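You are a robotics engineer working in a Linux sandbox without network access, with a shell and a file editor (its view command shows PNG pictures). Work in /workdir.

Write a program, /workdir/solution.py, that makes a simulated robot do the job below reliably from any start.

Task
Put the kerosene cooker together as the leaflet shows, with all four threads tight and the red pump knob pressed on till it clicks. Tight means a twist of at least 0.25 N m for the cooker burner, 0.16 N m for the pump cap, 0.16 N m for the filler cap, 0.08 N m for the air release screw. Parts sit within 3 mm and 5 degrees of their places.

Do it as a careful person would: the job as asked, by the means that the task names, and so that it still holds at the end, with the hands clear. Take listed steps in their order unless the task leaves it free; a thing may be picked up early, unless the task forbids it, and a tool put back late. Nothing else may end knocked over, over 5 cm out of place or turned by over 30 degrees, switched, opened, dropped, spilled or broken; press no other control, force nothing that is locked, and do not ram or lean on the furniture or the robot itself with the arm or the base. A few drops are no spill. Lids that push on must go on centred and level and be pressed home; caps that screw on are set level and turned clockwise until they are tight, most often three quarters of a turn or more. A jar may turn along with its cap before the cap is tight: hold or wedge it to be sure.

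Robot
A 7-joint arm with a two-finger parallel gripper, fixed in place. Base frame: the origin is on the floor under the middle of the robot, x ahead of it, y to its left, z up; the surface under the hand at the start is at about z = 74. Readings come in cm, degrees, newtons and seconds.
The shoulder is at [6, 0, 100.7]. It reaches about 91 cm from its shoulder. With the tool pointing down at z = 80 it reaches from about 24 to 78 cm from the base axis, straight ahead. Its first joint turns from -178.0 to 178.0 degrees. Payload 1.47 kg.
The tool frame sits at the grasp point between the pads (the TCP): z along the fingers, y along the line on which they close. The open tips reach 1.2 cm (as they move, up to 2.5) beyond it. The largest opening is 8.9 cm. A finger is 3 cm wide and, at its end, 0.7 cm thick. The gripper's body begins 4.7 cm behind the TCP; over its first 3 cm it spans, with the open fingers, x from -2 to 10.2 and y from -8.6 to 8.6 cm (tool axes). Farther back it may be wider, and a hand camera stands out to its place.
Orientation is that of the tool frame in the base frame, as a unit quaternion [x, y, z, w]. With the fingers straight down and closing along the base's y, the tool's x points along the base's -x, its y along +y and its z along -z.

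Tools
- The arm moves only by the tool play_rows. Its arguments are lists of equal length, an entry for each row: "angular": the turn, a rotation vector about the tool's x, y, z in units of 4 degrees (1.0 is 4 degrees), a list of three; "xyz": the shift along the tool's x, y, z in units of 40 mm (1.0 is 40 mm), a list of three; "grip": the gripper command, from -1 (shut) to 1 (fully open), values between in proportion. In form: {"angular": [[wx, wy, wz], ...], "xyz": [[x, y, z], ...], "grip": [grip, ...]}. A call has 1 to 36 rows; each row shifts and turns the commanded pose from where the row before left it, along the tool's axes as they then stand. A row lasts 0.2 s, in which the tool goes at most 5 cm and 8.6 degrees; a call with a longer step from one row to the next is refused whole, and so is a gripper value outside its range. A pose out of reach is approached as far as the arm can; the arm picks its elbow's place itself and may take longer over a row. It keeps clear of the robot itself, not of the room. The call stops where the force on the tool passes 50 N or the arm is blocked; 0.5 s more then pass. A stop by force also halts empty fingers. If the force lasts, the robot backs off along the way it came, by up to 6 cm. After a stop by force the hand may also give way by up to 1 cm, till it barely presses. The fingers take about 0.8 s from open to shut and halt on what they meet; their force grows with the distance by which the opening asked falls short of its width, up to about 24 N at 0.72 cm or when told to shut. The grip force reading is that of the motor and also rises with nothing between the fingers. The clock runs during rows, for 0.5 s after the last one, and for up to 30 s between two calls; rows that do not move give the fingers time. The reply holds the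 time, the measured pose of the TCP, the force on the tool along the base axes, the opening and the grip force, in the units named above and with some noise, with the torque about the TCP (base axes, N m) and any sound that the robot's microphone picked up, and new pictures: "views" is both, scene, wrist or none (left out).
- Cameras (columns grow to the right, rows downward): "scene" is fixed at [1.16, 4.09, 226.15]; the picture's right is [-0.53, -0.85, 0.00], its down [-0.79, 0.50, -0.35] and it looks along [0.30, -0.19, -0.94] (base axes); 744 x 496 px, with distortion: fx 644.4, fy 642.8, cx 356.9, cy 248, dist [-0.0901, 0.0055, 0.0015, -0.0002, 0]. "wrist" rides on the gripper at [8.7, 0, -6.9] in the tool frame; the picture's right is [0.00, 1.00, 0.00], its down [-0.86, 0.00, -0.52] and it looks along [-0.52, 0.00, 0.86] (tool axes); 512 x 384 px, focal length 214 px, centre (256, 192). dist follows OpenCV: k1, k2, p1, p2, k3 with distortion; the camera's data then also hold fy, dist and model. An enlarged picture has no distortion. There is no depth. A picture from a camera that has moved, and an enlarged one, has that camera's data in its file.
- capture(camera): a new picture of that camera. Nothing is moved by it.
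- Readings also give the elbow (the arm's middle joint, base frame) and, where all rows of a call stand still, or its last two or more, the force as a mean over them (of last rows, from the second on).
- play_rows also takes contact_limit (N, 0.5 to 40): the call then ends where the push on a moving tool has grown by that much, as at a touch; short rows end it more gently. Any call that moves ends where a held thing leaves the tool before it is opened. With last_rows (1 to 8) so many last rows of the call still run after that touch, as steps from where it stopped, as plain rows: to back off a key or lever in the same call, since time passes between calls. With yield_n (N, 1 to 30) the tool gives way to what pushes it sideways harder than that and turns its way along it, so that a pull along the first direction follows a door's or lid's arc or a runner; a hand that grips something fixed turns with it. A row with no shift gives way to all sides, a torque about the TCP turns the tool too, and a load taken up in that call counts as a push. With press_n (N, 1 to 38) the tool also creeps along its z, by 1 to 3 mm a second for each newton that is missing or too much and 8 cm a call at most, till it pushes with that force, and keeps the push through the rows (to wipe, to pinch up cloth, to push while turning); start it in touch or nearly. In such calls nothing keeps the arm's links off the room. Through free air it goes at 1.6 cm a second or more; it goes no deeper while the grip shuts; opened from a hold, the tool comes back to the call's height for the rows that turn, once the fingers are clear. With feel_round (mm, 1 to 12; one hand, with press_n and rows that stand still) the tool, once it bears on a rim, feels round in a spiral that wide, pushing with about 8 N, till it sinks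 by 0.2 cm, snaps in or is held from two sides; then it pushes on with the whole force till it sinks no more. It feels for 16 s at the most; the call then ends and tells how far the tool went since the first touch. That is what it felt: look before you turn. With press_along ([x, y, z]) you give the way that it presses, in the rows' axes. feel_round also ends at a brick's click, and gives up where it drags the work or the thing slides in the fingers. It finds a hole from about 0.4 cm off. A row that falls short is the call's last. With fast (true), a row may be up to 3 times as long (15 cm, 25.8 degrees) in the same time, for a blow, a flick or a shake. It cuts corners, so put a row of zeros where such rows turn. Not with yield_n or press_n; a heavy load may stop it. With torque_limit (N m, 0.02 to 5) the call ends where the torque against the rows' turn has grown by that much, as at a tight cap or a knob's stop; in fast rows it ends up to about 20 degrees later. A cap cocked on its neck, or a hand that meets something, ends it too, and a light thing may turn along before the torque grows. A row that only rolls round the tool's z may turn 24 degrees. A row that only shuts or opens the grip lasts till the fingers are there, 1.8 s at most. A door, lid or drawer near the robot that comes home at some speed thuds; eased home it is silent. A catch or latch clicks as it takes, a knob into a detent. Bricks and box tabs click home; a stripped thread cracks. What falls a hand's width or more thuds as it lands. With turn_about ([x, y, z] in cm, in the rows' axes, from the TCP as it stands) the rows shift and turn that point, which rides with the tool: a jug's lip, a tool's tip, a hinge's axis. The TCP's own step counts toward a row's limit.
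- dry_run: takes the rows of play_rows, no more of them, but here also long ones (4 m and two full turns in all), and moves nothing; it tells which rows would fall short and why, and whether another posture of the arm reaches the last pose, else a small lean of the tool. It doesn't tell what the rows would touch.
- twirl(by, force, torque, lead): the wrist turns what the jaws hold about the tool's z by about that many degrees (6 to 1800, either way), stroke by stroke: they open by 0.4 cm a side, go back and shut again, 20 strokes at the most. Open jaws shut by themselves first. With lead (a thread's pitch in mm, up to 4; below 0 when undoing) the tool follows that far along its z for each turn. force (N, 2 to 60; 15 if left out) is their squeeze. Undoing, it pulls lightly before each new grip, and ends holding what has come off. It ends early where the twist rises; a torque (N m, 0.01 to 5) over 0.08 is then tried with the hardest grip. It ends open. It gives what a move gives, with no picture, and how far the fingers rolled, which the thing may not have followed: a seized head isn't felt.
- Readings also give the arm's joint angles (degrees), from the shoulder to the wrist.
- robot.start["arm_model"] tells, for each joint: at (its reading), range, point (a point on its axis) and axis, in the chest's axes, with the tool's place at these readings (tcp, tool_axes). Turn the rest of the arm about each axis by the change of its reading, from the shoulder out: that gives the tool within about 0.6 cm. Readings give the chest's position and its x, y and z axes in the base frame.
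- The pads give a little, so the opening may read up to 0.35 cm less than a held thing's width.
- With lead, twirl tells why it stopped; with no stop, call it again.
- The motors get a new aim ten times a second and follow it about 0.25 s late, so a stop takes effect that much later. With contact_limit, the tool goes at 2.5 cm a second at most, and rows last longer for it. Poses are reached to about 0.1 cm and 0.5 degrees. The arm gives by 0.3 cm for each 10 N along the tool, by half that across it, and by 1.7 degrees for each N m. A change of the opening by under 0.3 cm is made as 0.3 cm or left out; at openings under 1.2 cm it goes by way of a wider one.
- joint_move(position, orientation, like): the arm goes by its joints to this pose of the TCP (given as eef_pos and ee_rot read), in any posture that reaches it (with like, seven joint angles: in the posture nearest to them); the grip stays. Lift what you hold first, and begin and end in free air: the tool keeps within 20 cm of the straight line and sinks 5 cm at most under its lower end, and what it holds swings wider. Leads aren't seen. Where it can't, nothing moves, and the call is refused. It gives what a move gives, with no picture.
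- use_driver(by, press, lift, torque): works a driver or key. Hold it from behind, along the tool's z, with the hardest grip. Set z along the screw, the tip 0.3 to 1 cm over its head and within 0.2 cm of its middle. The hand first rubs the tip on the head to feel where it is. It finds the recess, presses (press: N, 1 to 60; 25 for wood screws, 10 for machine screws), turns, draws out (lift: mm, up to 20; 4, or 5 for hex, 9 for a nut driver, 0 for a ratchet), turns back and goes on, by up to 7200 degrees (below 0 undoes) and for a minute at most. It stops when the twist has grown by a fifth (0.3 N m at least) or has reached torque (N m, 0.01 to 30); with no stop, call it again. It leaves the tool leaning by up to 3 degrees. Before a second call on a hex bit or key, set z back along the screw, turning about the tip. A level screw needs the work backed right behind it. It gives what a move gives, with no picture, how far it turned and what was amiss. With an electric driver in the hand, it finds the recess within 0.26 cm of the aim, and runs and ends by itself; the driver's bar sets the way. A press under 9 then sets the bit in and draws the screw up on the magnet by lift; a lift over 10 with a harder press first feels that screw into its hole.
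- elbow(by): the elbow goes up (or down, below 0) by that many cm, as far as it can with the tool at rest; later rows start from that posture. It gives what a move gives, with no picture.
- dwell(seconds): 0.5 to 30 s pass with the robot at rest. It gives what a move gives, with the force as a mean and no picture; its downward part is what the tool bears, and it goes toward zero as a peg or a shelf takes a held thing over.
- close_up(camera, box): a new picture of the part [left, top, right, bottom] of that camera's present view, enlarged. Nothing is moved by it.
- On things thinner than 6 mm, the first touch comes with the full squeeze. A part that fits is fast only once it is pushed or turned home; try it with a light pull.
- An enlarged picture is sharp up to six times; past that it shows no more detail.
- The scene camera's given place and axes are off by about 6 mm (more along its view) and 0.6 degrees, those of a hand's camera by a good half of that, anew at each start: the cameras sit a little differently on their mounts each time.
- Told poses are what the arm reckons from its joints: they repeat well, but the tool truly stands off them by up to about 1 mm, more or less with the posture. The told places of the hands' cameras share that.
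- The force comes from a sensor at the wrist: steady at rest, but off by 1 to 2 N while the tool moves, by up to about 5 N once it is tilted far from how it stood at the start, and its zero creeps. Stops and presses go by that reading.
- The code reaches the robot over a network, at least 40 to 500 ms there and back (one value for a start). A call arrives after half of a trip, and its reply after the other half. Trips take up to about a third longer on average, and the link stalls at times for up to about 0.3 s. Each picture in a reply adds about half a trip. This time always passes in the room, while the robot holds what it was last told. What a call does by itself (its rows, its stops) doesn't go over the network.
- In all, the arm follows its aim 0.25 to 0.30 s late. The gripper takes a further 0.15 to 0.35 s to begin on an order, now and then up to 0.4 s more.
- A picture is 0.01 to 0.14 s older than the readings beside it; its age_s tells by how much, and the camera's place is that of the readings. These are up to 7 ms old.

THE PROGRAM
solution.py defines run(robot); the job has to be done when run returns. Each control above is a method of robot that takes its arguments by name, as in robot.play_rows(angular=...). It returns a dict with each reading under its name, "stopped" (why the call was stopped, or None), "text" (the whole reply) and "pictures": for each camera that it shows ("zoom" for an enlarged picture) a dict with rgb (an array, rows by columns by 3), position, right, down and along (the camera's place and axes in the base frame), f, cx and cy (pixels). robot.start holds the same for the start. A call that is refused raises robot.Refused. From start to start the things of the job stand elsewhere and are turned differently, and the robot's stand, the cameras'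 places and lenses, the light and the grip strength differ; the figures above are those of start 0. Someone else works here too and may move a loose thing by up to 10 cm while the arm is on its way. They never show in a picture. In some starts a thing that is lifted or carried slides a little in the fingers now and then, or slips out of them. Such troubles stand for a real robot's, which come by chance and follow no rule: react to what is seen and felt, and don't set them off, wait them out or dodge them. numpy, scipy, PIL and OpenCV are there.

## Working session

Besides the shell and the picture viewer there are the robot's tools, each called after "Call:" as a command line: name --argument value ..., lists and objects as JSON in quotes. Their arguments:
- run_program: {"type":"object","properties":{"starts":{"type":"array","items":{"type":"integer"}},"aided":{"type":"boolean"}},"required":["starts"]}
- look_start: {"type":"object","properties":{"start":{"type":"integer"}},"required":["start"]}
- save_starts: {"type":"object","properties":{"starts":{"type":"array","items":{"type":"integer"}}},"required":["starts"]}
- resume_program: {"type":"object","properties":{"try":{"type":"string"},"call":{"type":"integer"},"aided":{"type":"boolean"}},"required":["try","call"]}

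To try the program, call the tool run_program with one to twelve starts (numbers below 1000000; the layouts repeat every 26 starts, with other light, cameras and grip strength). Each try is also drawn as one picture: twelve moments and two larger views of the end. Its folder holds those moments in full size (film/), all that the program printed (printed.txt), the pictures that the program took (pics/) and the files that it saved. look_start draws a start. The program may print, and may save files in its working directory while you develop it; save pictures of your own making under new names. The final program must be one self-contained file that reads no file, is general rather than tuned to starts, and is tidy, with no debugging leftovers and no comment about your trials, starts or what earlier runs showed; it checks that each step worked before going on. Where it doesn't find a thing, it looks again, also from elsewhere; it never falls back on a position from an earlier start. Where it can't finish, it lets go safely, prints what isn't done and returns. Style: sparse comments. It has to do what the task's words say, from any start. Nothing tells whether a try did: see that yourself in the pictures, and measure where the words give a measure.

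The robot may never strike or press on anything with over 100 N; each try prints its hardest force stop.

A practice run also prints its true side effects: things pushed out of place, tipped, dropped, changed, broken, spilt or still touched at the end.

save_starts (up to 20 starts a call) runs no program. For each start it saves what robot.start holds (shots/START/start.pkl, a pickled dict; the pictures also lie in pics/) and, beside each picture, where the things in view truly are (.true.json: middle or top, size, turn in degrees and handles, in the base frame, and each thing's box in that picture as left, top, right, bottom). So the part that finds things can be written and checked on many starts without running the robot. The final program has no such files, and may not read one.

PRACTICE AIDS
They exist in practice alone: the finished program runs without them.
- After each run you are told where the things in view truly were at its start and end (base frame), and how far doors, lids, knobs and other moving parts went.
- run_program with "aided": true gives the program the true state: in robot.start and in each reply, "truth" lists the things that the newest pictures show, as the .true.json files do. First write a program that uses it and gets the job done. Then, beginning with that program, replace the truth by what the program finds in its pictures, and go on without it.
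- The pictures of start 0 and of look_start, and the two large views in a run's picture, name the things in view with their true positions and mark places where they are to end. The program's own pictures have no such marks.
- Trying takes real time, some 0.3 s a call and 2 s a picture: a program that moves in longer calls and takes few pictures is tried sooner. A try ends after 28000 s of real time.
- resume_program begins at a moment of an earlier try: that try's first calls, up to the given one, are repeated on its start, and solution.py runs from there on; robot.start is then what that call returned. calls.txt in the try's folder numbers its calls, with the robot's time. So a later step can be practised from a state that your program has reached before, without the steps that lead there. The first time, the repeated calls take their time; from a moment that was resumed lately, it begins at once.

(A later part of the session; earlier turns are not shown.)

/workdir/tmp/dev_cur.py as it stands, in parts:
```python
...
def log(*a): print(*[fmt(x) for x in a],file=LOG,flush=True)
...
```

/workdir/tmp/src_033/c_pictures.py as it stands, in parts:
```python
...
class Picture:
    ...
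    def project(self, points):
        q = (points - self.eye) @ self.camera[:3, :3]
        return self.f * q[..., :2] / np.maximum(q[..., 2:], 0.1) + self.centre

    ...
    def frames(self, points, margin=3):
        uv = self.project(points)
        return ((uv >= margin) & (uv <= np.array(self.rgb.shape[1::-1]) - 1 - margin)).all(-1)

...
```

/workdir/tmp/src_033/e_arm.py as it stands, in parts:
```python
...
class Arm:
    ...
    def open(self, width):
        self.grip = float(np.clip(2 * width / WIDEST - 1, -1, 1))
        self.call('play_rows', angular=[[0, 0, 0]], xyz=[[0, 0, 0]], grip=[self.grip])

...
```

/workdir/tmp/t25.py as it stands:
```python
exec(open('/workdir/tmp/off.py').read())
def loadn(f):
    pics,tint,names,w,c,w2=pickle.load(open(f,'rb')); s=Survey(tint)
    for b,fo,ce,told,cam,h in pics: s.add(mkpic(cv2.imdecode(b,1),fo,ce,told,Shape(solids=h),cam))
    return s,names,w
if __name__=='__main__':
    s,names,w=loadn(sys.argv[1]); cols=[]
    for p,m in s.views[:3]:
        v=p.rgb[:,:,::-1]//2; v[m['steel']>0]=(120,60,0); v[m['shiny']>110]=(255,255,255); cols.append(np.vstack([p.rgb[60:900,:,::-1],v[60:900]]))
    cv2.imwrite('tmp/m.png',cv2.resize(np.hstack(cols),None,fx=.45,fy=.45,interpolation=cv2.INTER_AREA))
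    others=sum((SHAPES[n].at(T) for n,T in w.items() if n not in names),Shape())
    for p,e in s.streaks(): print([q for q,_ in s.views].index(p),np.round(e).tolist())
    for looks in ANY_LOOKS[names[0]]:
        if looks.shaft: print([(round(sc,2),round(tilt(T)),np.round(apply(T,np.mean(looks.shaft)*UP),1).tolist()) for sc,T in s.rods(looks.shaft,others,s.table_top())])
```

```bash
cd /workdir; for s in 12 13 14 15 17 1; do echo "# $s"; grep RESULT runs/044_start$s/log.txt | grep -v "^RESULT [a-z 0-9]* - => ok" | cut -c8-130; done
```

```text
# 12
spirit cup tilt 0 cz 0.7 gap 3.1 went 3 => ok 177 s
burner tilt 68 cz 2.2 gap 3.2 went 5 => FAILED something is in the way (stopped in row 8: the for 260 s
leg 4 tilt 109 cz 2.6 gap 2.0 went 10 => ok 442 s
filler cap tilt 0 cz 0.8 gap 3.6 went 7 => ok 215 s
plunger tilt 0 cz 8.9 gap 5.2 went 7 => FAILED the plunger is not where it was 1238 s
# 13
burner tilt 67 cz 2.3 gap 11.0 went 10 => ok 346 s
inner cap tilt 180 cz 1.2 gap 1.8 went 8 => FAILED the inner cap is not where it was 423 s
outer cap tilt 0 cz 5.2 gap 1.6 went 5 => FAILED the outer cap is not where it was 1243 s
leg 2 tilt 90 cz 0.6 gap 23.9 went 25 => FAILED the arm does not get to its goal 250 s
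leg 3 tilt 86 cz 1.1 gap 1.7 went 2 => ok 219 s
leg 4 tilt 90 cz 0.6 gap 8.0 went 2 => ok 1210 s
filler cap tilt 0 cz 0.8 gap 2.0 went 6 => ok 192 s
plunger tilt 98 cz 1.0 gap 3.4 went 9 => FAILED stopped on the way (stopped in row 4: the force on 149 s
# 14
spirit cup tilt 93 cz 2.7 gap 1.1 went 11 => FAILED the spirit cup is not where it was 729 s
burner tilt 180 cz -66.5 gap 68.6 went 33 => FAILED stopped on the way (stopped in row 4: the force on 2440 s
leg 4 tilt 120 cz 3.7 gap 1.0 went 2 => ok 493 s
air screw tilt 0 cz 1.3 gap 3.3 went 6 => FAILED something is in the way (stopped in row 4: the for 310 s
filler cap unseen => FAILED the filler cap is not where it was 1701 s
plunger tilt 91 cz 0.8 gap 6.9 went 3 => FAILED the plunger is not where it was 1090 s
# 15
burner tilt 67 cz 2.3 gap 7.4 went 10 => ok 340 s
inner cap tilt 0 cz 1.2 gap 2.2 went 6 => FAILED the inner cap is not where it was 434 s
outer cap tilt 90 cz 1.9 gap 2.1 went 8 => FAILED something is in the way (stopped in row 3: the for 190 s
wind ring tilt 180 cz 1.3 gap 5.6 went 15 => ok 137 s
leg 1 tilt 80 cz 2.2 gap 1.4 went 2 => ok 597 s
leg 2 tilt 90 cz 1.3 gap 0.3 went 6 => FAILED the arm does not get to its goal 2058 s
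air screw tilt 90 cz 0.8 gap 6.2 went 4 => FAILED the air screw is not where it was 1206 s
filler cap tilt 0 cz 0.8 gap 5.2 went 7 => ok 232 s
plunger tilt 91 cz -73.2 gap 80.4 went 42 => FAILED the plunger is not where it was 986 s
# 17
spirit cup tilt 0 cz 0.7 gap 6.3 went 7 => ok 166 s
burner tilt 180 cz 2.9 gap 2.7 went 5 => ok 413 s
inner cap tilt 0 cz 1.2 gap 5.4 went 6 => ok 119 s
outer cap tilt 0 cz 1.6 gap 3.9 went 6 => ok 134 s
leg 1 tilt 90 cz 3.4 gap 0.8 went 3 => ok 878 s
leg 2 tilt 56 cz 4.3 gap 1.7 went 11 => ok 458 s
filler cap tilt 0 cz 0.8 gap 6.5 went 3 => ok 232 s
knob tilt 180 cz 0.9 gap 2.8 went 22 => FAILED stopped on the way (stopped in row 4: the force on 168 s
# 1
spirit cup tilt 17 cz 1.5 gap 1.5 went 5 => FAILED the spirit cup is not where it was 1352 s
burner tilt 0 cz 2.9 gap 5.6 went 7 => ok 216 s
inner cap tilt 0 cz 1.2 gap 2.9 went 4 => ok 144 s
outer cap tilt 135 cz 2.3 gap 2.2 went 10 => FAILED the outer cap is not where it was 1356 s
wind ring tilt 0 cz 1.3 gap 12.2 went 9 => ok 142 s
leg 1 tilt 95 cz 3.2 gap 2.4 went 8 => ok 212 s
leg 3 tilt 103 cz 3.1 gap 1.4 went 4 => FAILED stopped on the way (stopped in row 4: the force on 282 s
air screw tilt 69 cz 1.3 gap 4.7 went 6 => FAILED the air screw is not where it was 1150 s
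filler cap tilt 180 cz 0.8 gap 3.4 went 9 => ok 352 s
pump cap tilt 0 cz 0.7 gap 3.6 went 6 => ok 223 s
knob tilt 180 cz -73.1 gap 75.3 went 30 => FAILED not found: knob 425 s
```

```bash
cd /workdir && cat tmp/slips.py; python3 tmp/slips.py runs/01[89]_* runs/020_* runs/033_* runs/044_* 2>&1 | cut -c1-170
```

```text
import re,glob,sys
for f in sys.argv[1:]:
    try: L=open(f+'/log.txt').read().split('\n')
    except FileNotFoundError: continue
    part=None; out=[]
    for i,l in enumerate(L):
        if l.startswith('== '): part=l[3:]
        if 'left the tool' in l and l.startswith('    .'):
            m=re.match(r'    \. (\d+) ([\d.]+)s (\w+) (\d*)',l); r=re.search(r'row (\d+)',l)
            out.append(f'SLIP {part} #{m[1]} row {r and r[1]}/{m[4]}')
        elif l.startswith('!!') and not any('left the tool' in x for x in L[i-3:i]):
            p=[x for x in L[i-6:i] if x.startswith('    .')]
            o=re.search(r' o ([-\d.]+)',p[-1])[1] if p else ''
            out.append(f'[{part}: {l[11:28]} o={o}]')
    print(f[5:],out[:5])
018_start53 ['[spirit cup: spirit cup the bo o=5.28]', '[inner cap: inner cap the inn o=3.96]', '[inner cap: inner cap the inn o=3.96]', '[filler cap: filler cap the bo o
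018_start59 ['[spirit cup: spirit cup the bo o=5.38]', '[spirit cup: spirit cup the bo o=5.38]', '[spirit cup: spirit cup the bo o=5.38]', '[spirit cup: spirit cup the bo
018_start72 ['SLIP spirit cup #86 row 4/13', '[burner: burner the burner o=6.2]', 'SLIP leg 4 #389 row 5/5', '[leg 4: leg 4 the leg 4 i o=2.79]', '[leg 4: leg 4 the leg 4
019_start104 ['[burner: the burner is not o=6.24]', 'SLIP leg 1 #287 row 5/5', '[filler cap: the filler cap is o=4.8]', '[filler cap: the filler cap is o=4.8]', '[filler 
019_start105 []
019_start106 []
019_start107 ['SLIP leg 4 #308 row 5/5', '[leg 4: the body is not w o=1.21]', '[leg 4: the body is not w o=1.15]', '[leg 4: the body is not w o=1.21]', '[leg 4: the body 
019_start108 []
019_start109 []
019_start110 []
019_start111 ['SLIP outer cap #195 row 1/24', '[air screw: the air screw is  o=4.61]', '[air screw: the air screw is  o=4.61]', '[air screw: the air screw is  o=4.61]', '
020_start112 ['SLIP leg 1 #266 row 5/5', 'SLIP pan support #403 row 10/27', 'SLIP filler cap #596 row 16/16', '[filler cap: the filler cap is o=0.0]', '[filler cap: the f
020_start113 ['[inner cap: the inner cap is  o=4.0]']
020_start114 []
020_start115 []
020_start116 []
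020_start117 []
020_start118 []
020_start119 []
020_start120 ['SLIP knob #700 row 10/22']
020_start121 []
020_start122 []
020_start123 ['SLIP pump cap #597 row 5/5']
033_start124 ['[filler cap: the filler cap is o=4.81]']
033_start125 ['[inner cap: the inner cap is  o=4.0]', '[inner cap: the inner cap is  o=4.0]', '[inner cap: the inner cap is  o=4.0]']
033_start126 ['[burner: the burner is not o=6.2]']
033_start127 []
033_start128 []
033_start129 ['[inner cap: the inner cap is  o=4.03]', 'SLIP leg 1 #284 row 7/18', '[leg 1: stopped on the wa o=2.79]', '[leg 1: stopped on the wa o=2.79]', '[leg 1: stop
033_start130 []
033_start140 ['[burner: the body is not w o=4.56]', '[burner: the body is not w o=4.56]']
044_start1 ['[spirit cup: the spirit cup is o=0.0]', '[spirit cup: the spirit cup is o=0.0]', '[spirit cup: the spirit cup is o=0.0]', '[spirit cup: the spirit cup is o=0
044_start12 ['[spirit cup: the spirit cup is o=0.0]', '[burner: the burner is not o=0.0]', '[burner: something is in t o=5.3]', '[burner: something is in t o=5.3]', '[bur
044_start13 ['[burner: the burner is not o=0.0]', '[inner cap: the inner cap is  o=0.0]', '[inner cap: something is in t o=4.0]', '[inner cap: the inner cap is  o=4.0]', 
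044_start14 ['[spirit cup: the spirit cup is o=0.0]', '[spirit cup: the spirit cup is o=6.96]', '[spirit cup: the spirit cup is o=6.96]', '[spirit cup: the spirit cup is 
044_start15 ['[burner: the burner is not o=0.0]', '[inner cap: the inner cap is  o=0.0]', '[inner cap: something is in t o=4.0]', '[inner cap: the inner cap is  o=3.97]',
044_start17 ['[spirit cup: the spirit cup is o=0.0]', '[burner: the burner is not o=0.0]', '[inner cap: the inner cap is  o=0.0]', '[outer cap: the outer cap is  o=0.0]',
```

```bash
cd /workdir && cat > tmp/sec.py <<'EOT'
import sys,re
run,part=sys.argv[1:3]; a=int(sys.argv[3]) if len(sys.argv)>3 else 0; n=int(sys.argv[4]) if len(sys.argv)>4 else 40; W=int(sys.argv[5]) if len(sys.argv)>5 else 150
L=open(f'/workdir/runs/{run}/log.txt').read().split('\n'); on=False; out=[]; call=0; seen=False
for l in L:
    if l=='== '+part: on=True
    if not on: continue
    if l.startswith('RESULT') or l.startswith('Traceback'): out.append(l); break
    if l.startswith('DROP'): out=[]
    m=re.match(r'    \. (\d+) [\d.]+s (\w+) (\d*) (\{.*?\})? ?(\[.*?\]) F (\[.*?\]) M \[.*?\] o ([-\d.]+) [-\d.]+ (\[\'q.*?\])? ?(.*)',l)
    if m:
        call=m[1]
        if m[9].strip() and 'elbow'!=m[2]: out.append(f' .{m[1]} {m[3]}r {m[5]} F{m[6]} o{m[7]} {m[9][2:62]}')
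        continue
    if l.startswith('## saved') or l.startswith('-- viewpoint'): continue
    l=re.sub(r' [\d.]+cpu','',l).replace('score ','').replace(part,'@').replace(', ',',').replace('!! TROUBLE',f'!! #{call}')
    out.append(l)
print('\n'.join(x[:W] for x in out[a:a+n]))
EOT
python3 tmp/sec.py 044_start13 "leg 2" 0 22; echo; python3 tmp/sec.py 044_start14 plunger 0 24
```

```text
DROP @ tilt 90 cz 0.6 gap 23.9 went 25 at [48.3,8.4,74.6] inbody [-15.0,31.0]
@: the @ is not where it was
!! #1088 the @ is not where it was
  fit 139 leg 1 0.07 n 95 x [0.62,-0.34] at [37.34,-14.06,75.2]
-- note 1119 missing ['@'] {}
-- note 1161 missing ['@'] {}
-- note 1202 missing ['@'] {}
-- note 1244 missing [] {'@': [37.8,0.8,-55,146]}
  fit 140 ends 0.13 n 131 x [-0.25,0.06,0.18] at [37.5,0.87,85.26] tilt 146
  fit 141 ends 0.11 n 219 x [-0.35,-0.03,-0.22] at [31.32,-3.31,73.89] tilt 34
-- free_spot @ [58.0,0.0]
-- plan @ ((0,-3),[-9.0,25.0,77.0,44.0,98.0])
 .1258 20r [27.45, -1.53, 91.92] F[-1.0, 0.0, -0.5] o2.79 out of reach, approached as far as the arm can: row 6 (row 6
 .1259 16r [27.46, -1.53, 91.99] F[-0.8, 0.3, -0.5] o2.79 out of reach, approached as far as the arm can: row 2 (row 2
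 .1260 16r [27.46, -1.53, 91.98] F[-0.6, 0.2, -0.5] o2.79 out of reach, approached as far as the arm can: row 2 (row 2
@: the arm does not get to its goal
!! #1260 the arm does not get to its goal
-- free_spot @ [58.0,0.0]
-- plan @ ((0,-3),[-9.0,25.0,77.0,44.0,98.0])
 .1263 16r [23.18, -1.53, 100.03] F[-0.9, 0.1, -0.3] o2.79 out of reach, approached as far as the arm can: row 5 (row 5
 .1264 15r [23.17, -1.53, 100.03] F[-0.9, 0.1, -0.2] o2.79 out of reach, approached as far as the arm can: row 1 (row 1
 .1265 15r [23.17, -1.53, 100.03] F[-0.8, 0.1, -0.4] o2.79 out of reach, approached as far as the arm can: row 1 (row 1

DROP @ tilt 91 cz 0.8 gap 6.9 went 3 at [40.9,17.2,74.8] inbody [23.0,17.0]
@: the @ is not where it was
!! #3149 the @ is not where it was
-- note 3176 missing [] {'@': [44.7,13.7,-131,85]}
  fit 274 @@ 0.46 n 286 x [-0.14,0.49,0.08] at [44.73,13.86,74.67] tilt 85
  fit 275 @@ 0.31 n 290 x [-0.08,-0.07,0.08] at [35.0,22.17,75.26] tilt 95
-- free_spot @ [58.9,-5.6]
-- plan @ ((0,0),[23.0,40.0,77.0,-63.0,0.0])
  fit 276 @@ 0.63 n 113 x [0.16,0.02,0.06] at [44.7,13.86,74.88] tilt 91
  fit 277 @@ 0.57 n 104 x [-0.03,0.03,0.07] at [44.68,13.89,74.88] tilt 91
  fit 278 @@ 0.4 n 82 x [-0.1] at [58.9,-5.66,79.93] tilt 91
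  fit 279 @@ 0.39 n 82 x [-0.1,0.01,0.43] at [58.9,-5.66,79.93] tilt 91
  fit 280 @@ 0.35 n 82 x [0.11,-0.11,0.11,0.7] at [59.01,-5.68,80.01] tilt 90
 .3203 10r [56.68, -5.27, 76.56] F[0.2, 0.9, 0.2] o1.66 stopped in row 8: the force on the tool change']
-- note 3231 missing [] {'@': [58.7,-5.1,-97,100]}
  fit 281 @@ 0.52 n 263 x [-0.06,-0.85,-0.13] at [58.96,-5.02,75.36] tilt 100
  fit 282 @@ 0.22 n 232 x [-0.04,0.44,-0.37] at [46.46,-3.59,74.43] tilt 80
-- free_spot @ [58.9,-5.6]
-- plan @ ((0,0),[-5.0,51.0,78.0,-1.0,9.0])
  fit 283 @@ 0.42 n 118 x [0.55,-0.03,-0.65] at [59.35,-5.12,76.2] tilt 100
  fit 284 @@ 0.33 n 106 x [0.03,-0.01,-0.14] at [59.38,-5.13,76.2] tilt 100
@: the @ is not where it was
!! #3253 the @ is not where it was
-- note 3279 missing [] {'@': [59.0,-5.5,-93,97]}
```

```bash
cd /workdir && cat > tmp/t27.py <<'EOT'
exec(open('/workdir/tmp/t25.py').read().split('if __name')[0])
# crops round a world point in each view of a survey: rgb + masks
def crops(f,pt,r=110):
    s,names,w=loadn(f); out=[]
    for p,m in s.views:
        if p.frames(np.array(pt,float),5):
            u=np.round(p.project(np.array(pt,float))).astype(int); v=p.rgb[:,:,::-1]//2
            v[m['steel']>0]=(120,60,0); v[m['brass']>0]=(0,200,255); v[m['red']>0]=(0,0,255); v[m['shiny']>110]=(255,255,255); v[m['any']==0]=0
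            out.append(np.vstack([cv2.getRectSubPix(np.ascontiguousarray(x),(2*r,2*r),tuple(map(float,u))) for x in (p.rgb[:,:,::-1],v)]))
    return out
if __name__=='__main__':
    pt=eval(sys.argv[1]); ims=[c for f in sys.argv[2:] for c in crops(f,pt)]
    cv2.imwrite('tmp/m.png',np.hstack(ims[:7]))
EOT
python3 tmp/t27.py "[48.3,8.4,74.6]" runs/044_start13/n1119_1.pkl runs/044_start13/n1161_1.pkl runs/044_start13/n1202_1.pkl runs/044_start13/n1244_1.pkl
```

```text
(no output)
```

View /workdir/tmp/m.png

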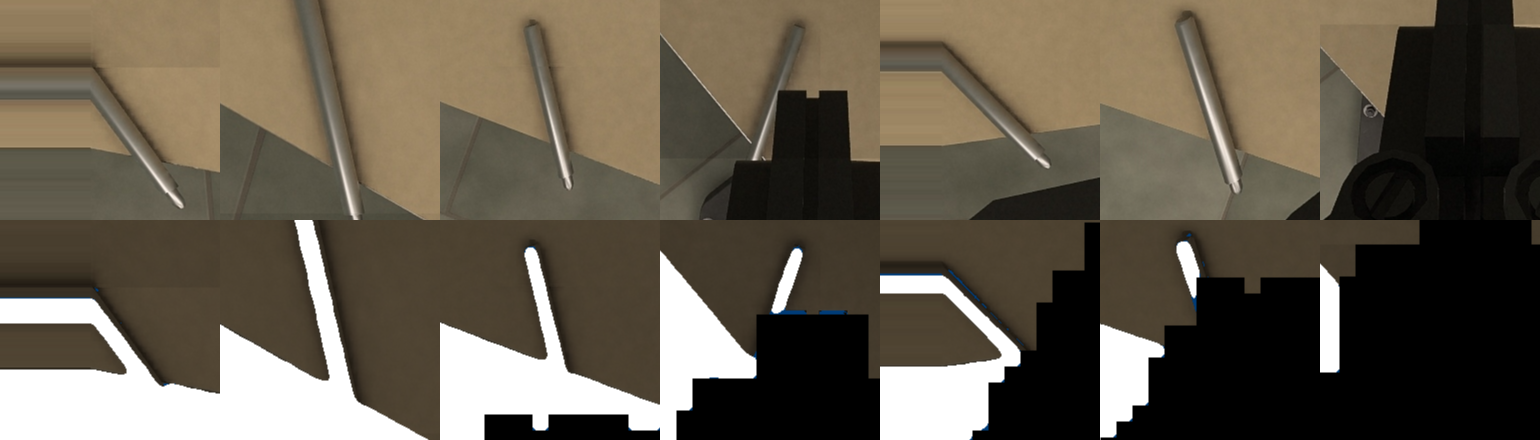

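```bash
cd /workdir && python3 tmp/sec.py 044_start13 "leg 4" 0 200 110 | grep -v "fit\|^@:" | head -24; echo; python3 tmp/sec.py 044_start13 plunger 0 14 120; echo;  python3 tmp/sec.py 044_start15 "leg 2" 0 200 110| grep -v "fit\|^@:" | head -20; echo; python3 tmp/sec.py 044_start1 "leg 3" 0 200 120 | grep -v "^@:" | head -14
```

```text
DROP @ tilt 90 cz 0.6 gap 8.0 went 2 at [55.1,-19.4,74.6] inbody [9.0,17.0]
!! #1456 the @ is not where it was
-- note 1483 missing [] {'@': [61.1,-15.6,-58,91]}
-- free_spot @ [60.7,-5.7]
-- plan @ ((0,0),[-21.0,53.0,77.0,54.0,-0.0])
 .1507 10r [53.78, -5.03, 76.56] F[-0.7, 0.3, -0.2] o1.21 stopped in row 8: the force on the tool change']
-- note 1534 missing [] {'@': [60.6,-5.5,-96,91]}
-- free_spot @ [57.7,-5.4]
-- plan @ ((0,0),[-6.0,48.0,77.0,0.0,0.0])
 .1560 9r [50.67, -4.73, 76.65] F[-0.9, 0.3, -0.6] o1.15 stopped in row 7: the force on the tool change']
-- note 1587 missing [] {'@': [49.9,-11.6,174,90]}
-- free_spot @ [57.9,2.7]
-- plan @ ((0,0),[-6.0,45.0,77.0,90.0,-0.0])
 .1611 10r [50.95, 2.32, 76.54] F[-0.3, 0.2, -0.2] o1.15 stopped in row 7: the force on the tool change']
-- note 1638 missing [] {'@': [58.0,2.7,-87,92]}
-- free_spot @ [57.9,2.7]
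-- plan @ ((0,0),[3.0,45.0,77.0,0.0,-0.0])
 .1664 12r [50.94, 2.29, 77.11] F[-1.2, 0.4, 0.2] o1.15 stopped in row 7: the force on the tool change']
-- note 1692 missing ['@'] {}
-- note 1733 missing ['@'] {}
-- note 1774 missing [] {'@': [56.7,-5.5,-131,143]}
-- note 1809 missing ['@'] {}
-- note 1851 missing ['@'] {}
-- note 1892 missing [] {'@': [53.6,7.4,-12,124]}

DROP @ tilt 98 cz 1.0 gap 3.4 went 9 at [52.8,-23.7,75.0] inbody [11.0,12.0]
@: the @ is not where it was
!! #2712 the @ is not where it was
 .2714 1r [52.93, -32.25, 108.05] F[-0.5, 0.8, -0.6] o0.0 hardest press of base, trunk or arm so far: 55 N', 'stops so
 .2715 4r [51.54, -31.37, 102.77] F[-0.2, 0.7, -0.7] o0.0 hardest press of base, trunk or arm so far: 55 N', 'stops so
 .2716 1r [51.57, -31.36, 99.85] F[0.0, 0.9, -0.5] o0.0 hardest press of base, trunk or arm so far: 55 N', 'stops so
 .2717 r [51.52, -31.36, 99.81] F[-0.41, 0.51, -0.42] o0.0 hardest press of base, trunk or arm so far: 55 N', 'stops so
  fit 249 @ 0.13 n 64 x [-0.18,-0.6] at [52.83,-32.98,80.0]
 .2719 9r [38.15, -31.43, 109.95] F[-0.4, 0.7, -0.8] o0.0 hardest press of base, trunk or arm so far: 55 N', 'stops so
 .2720 r [38.14, -31.48, 109.92] F[-0.37, 0.85, -0.61] o0.0 hardest press of base, trunk or arm so far: 55 N', 'stops so
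 .2727 7r [47.01, -18.74, 110.09] F[-0.4, 0.3, -0.1] o0.0 hardest press of base, trunk or arm so far: 55 N', 'stops so
 .2728 r [47.0, -18.7, 110.06] F[-0.39, 0.76, -0.23] o0.0 hardest press of base, trunk or arm so far: 55 N', 'stops so
 .2735 9r [51.43, -31.12, 102.95] F[-0.1, 0.7, -0.8] o0.0 hardest press of base, trunk or arm so far: 55 N', 'stops so
 .2736 1r [51.37, -31.11, 100.02] F[-0.4, 0.6, -0.4] o0.0 hardest press of base, trunk or arm so far: 55 N', 'stops so

DROP @ tilt 90 cz 1.3 gap 0.3 went 6 at [31.0,38.0,75.3] inbody [9.0,8.0]
!! #1091 the @ is not where it was
-- note 1118 missing [] {'@': [36.2,42.6,-48,90]}
-- free_spot @ [-0.1,57.7]
-- plan @ ((0,-4.5),[58.0,41.0,77.0,-17.0,0.0])
 .1143 10r [1.24, 46.21, 76.7] F[-0.3, -0.1, 1.2] o1.16 stopped in row 8: the force on the tool change']
-- note 1171 missing [] {'@': [-0.1,57.6,6,89]}
-- free_spot @ [-0.1,57.7]
-- plan @ ((0,0),[96.0,51.0,77.0,0.0,0.0])
 .1189 5r [0.69, 50.53, 81.42] F[0.0, -0.9, 0.7] o0.0 stopped in row 5: the held thing left the tool; the comm
!! #1190 the @ is not where it was
-- note 1216 missing [] {'@': [1.2,58.1,6,90]}
-- free_spot @ [-0.1,57.7]
-- plan @ ((0,0),[95.0,51.0,77.0,1.0,0.0])
 .1244 9r [0.65, 50.76, 76.7] F[0.0, 0.1, 1.1] o1.16 stopped in row 8: the force on the tool change']
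-- note 1272 missing [] {'@': [7.6,51.5,-84,90]}
-- free_spot @ [-0.1,57.7]
-- plan @ ((0,0),[96.0,51.0,77.0,90.0,0.0])
 .1296 10r [0.77, 50.92, 76.58] F[-0.4, -0.7, 1.0] o1.16 stopped in row 8: the force on the tool change']
-- note 1323 missing [] {'@': [-0.0,57.7,6,91]}

DROP @ tilt 103 cz 3.1 gap 1.4 went 4 at [66.7,10.1,77.1] inbody [-6.0,4.0]
!! #1619 the @ is not where it was
-- note 1646 missing [] {'@': [67.2,16.7,-4,105]}
  fit 213 ends 0.18 n 124 x [-0.02,0.24,-0.17] at [67.19,16.77,79.07] tilt 105
  fit 214 ends 0.37 n 131 x [0.19,-0.14,-0.13] at [66.41,3.35,75.0] tilt 75
-- free_spot @ [56.2,22.4]
-- plan @ ((0,0),[9.0,61.0,79.0,-103.0,-15.0])
 .1665 13r [66.66, 9.56, 82.64] F[-2.4, -0.5, 1.4] o2.79 stopped in row 3: the force on the tool change']
!! #1665 the @ is not where it was
-- note 1691 missing [] {'@': [65.8,7.4,170,122]}
  fit 215 ends 0.08 n 93 x [0.27,-0.06,-1.24] at [65.37,6.38,83.07] tilt 122
  fit 216 ends 0.13 n 126 x [0.27,0.35,-1.28] at [67.49,18.23,76.01] tilt 58
-- free_spot @ [56.2,22.4]
-- plan @ ((0,3),[14.0,63.0,80.0,66.0,-32.0])
```

```bash
cd /workdir && wc -l src/*.py
```

```text
  210 src/a_geometry.py
   62 src/b_things.py
  222 src/c_pictures.py
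  163 src/d_survey.py
  207 src/e_arm.py
  169 src/f_parts.py
  229 src/g_scene.py
  529 src/h_job.py
 1791 total
```

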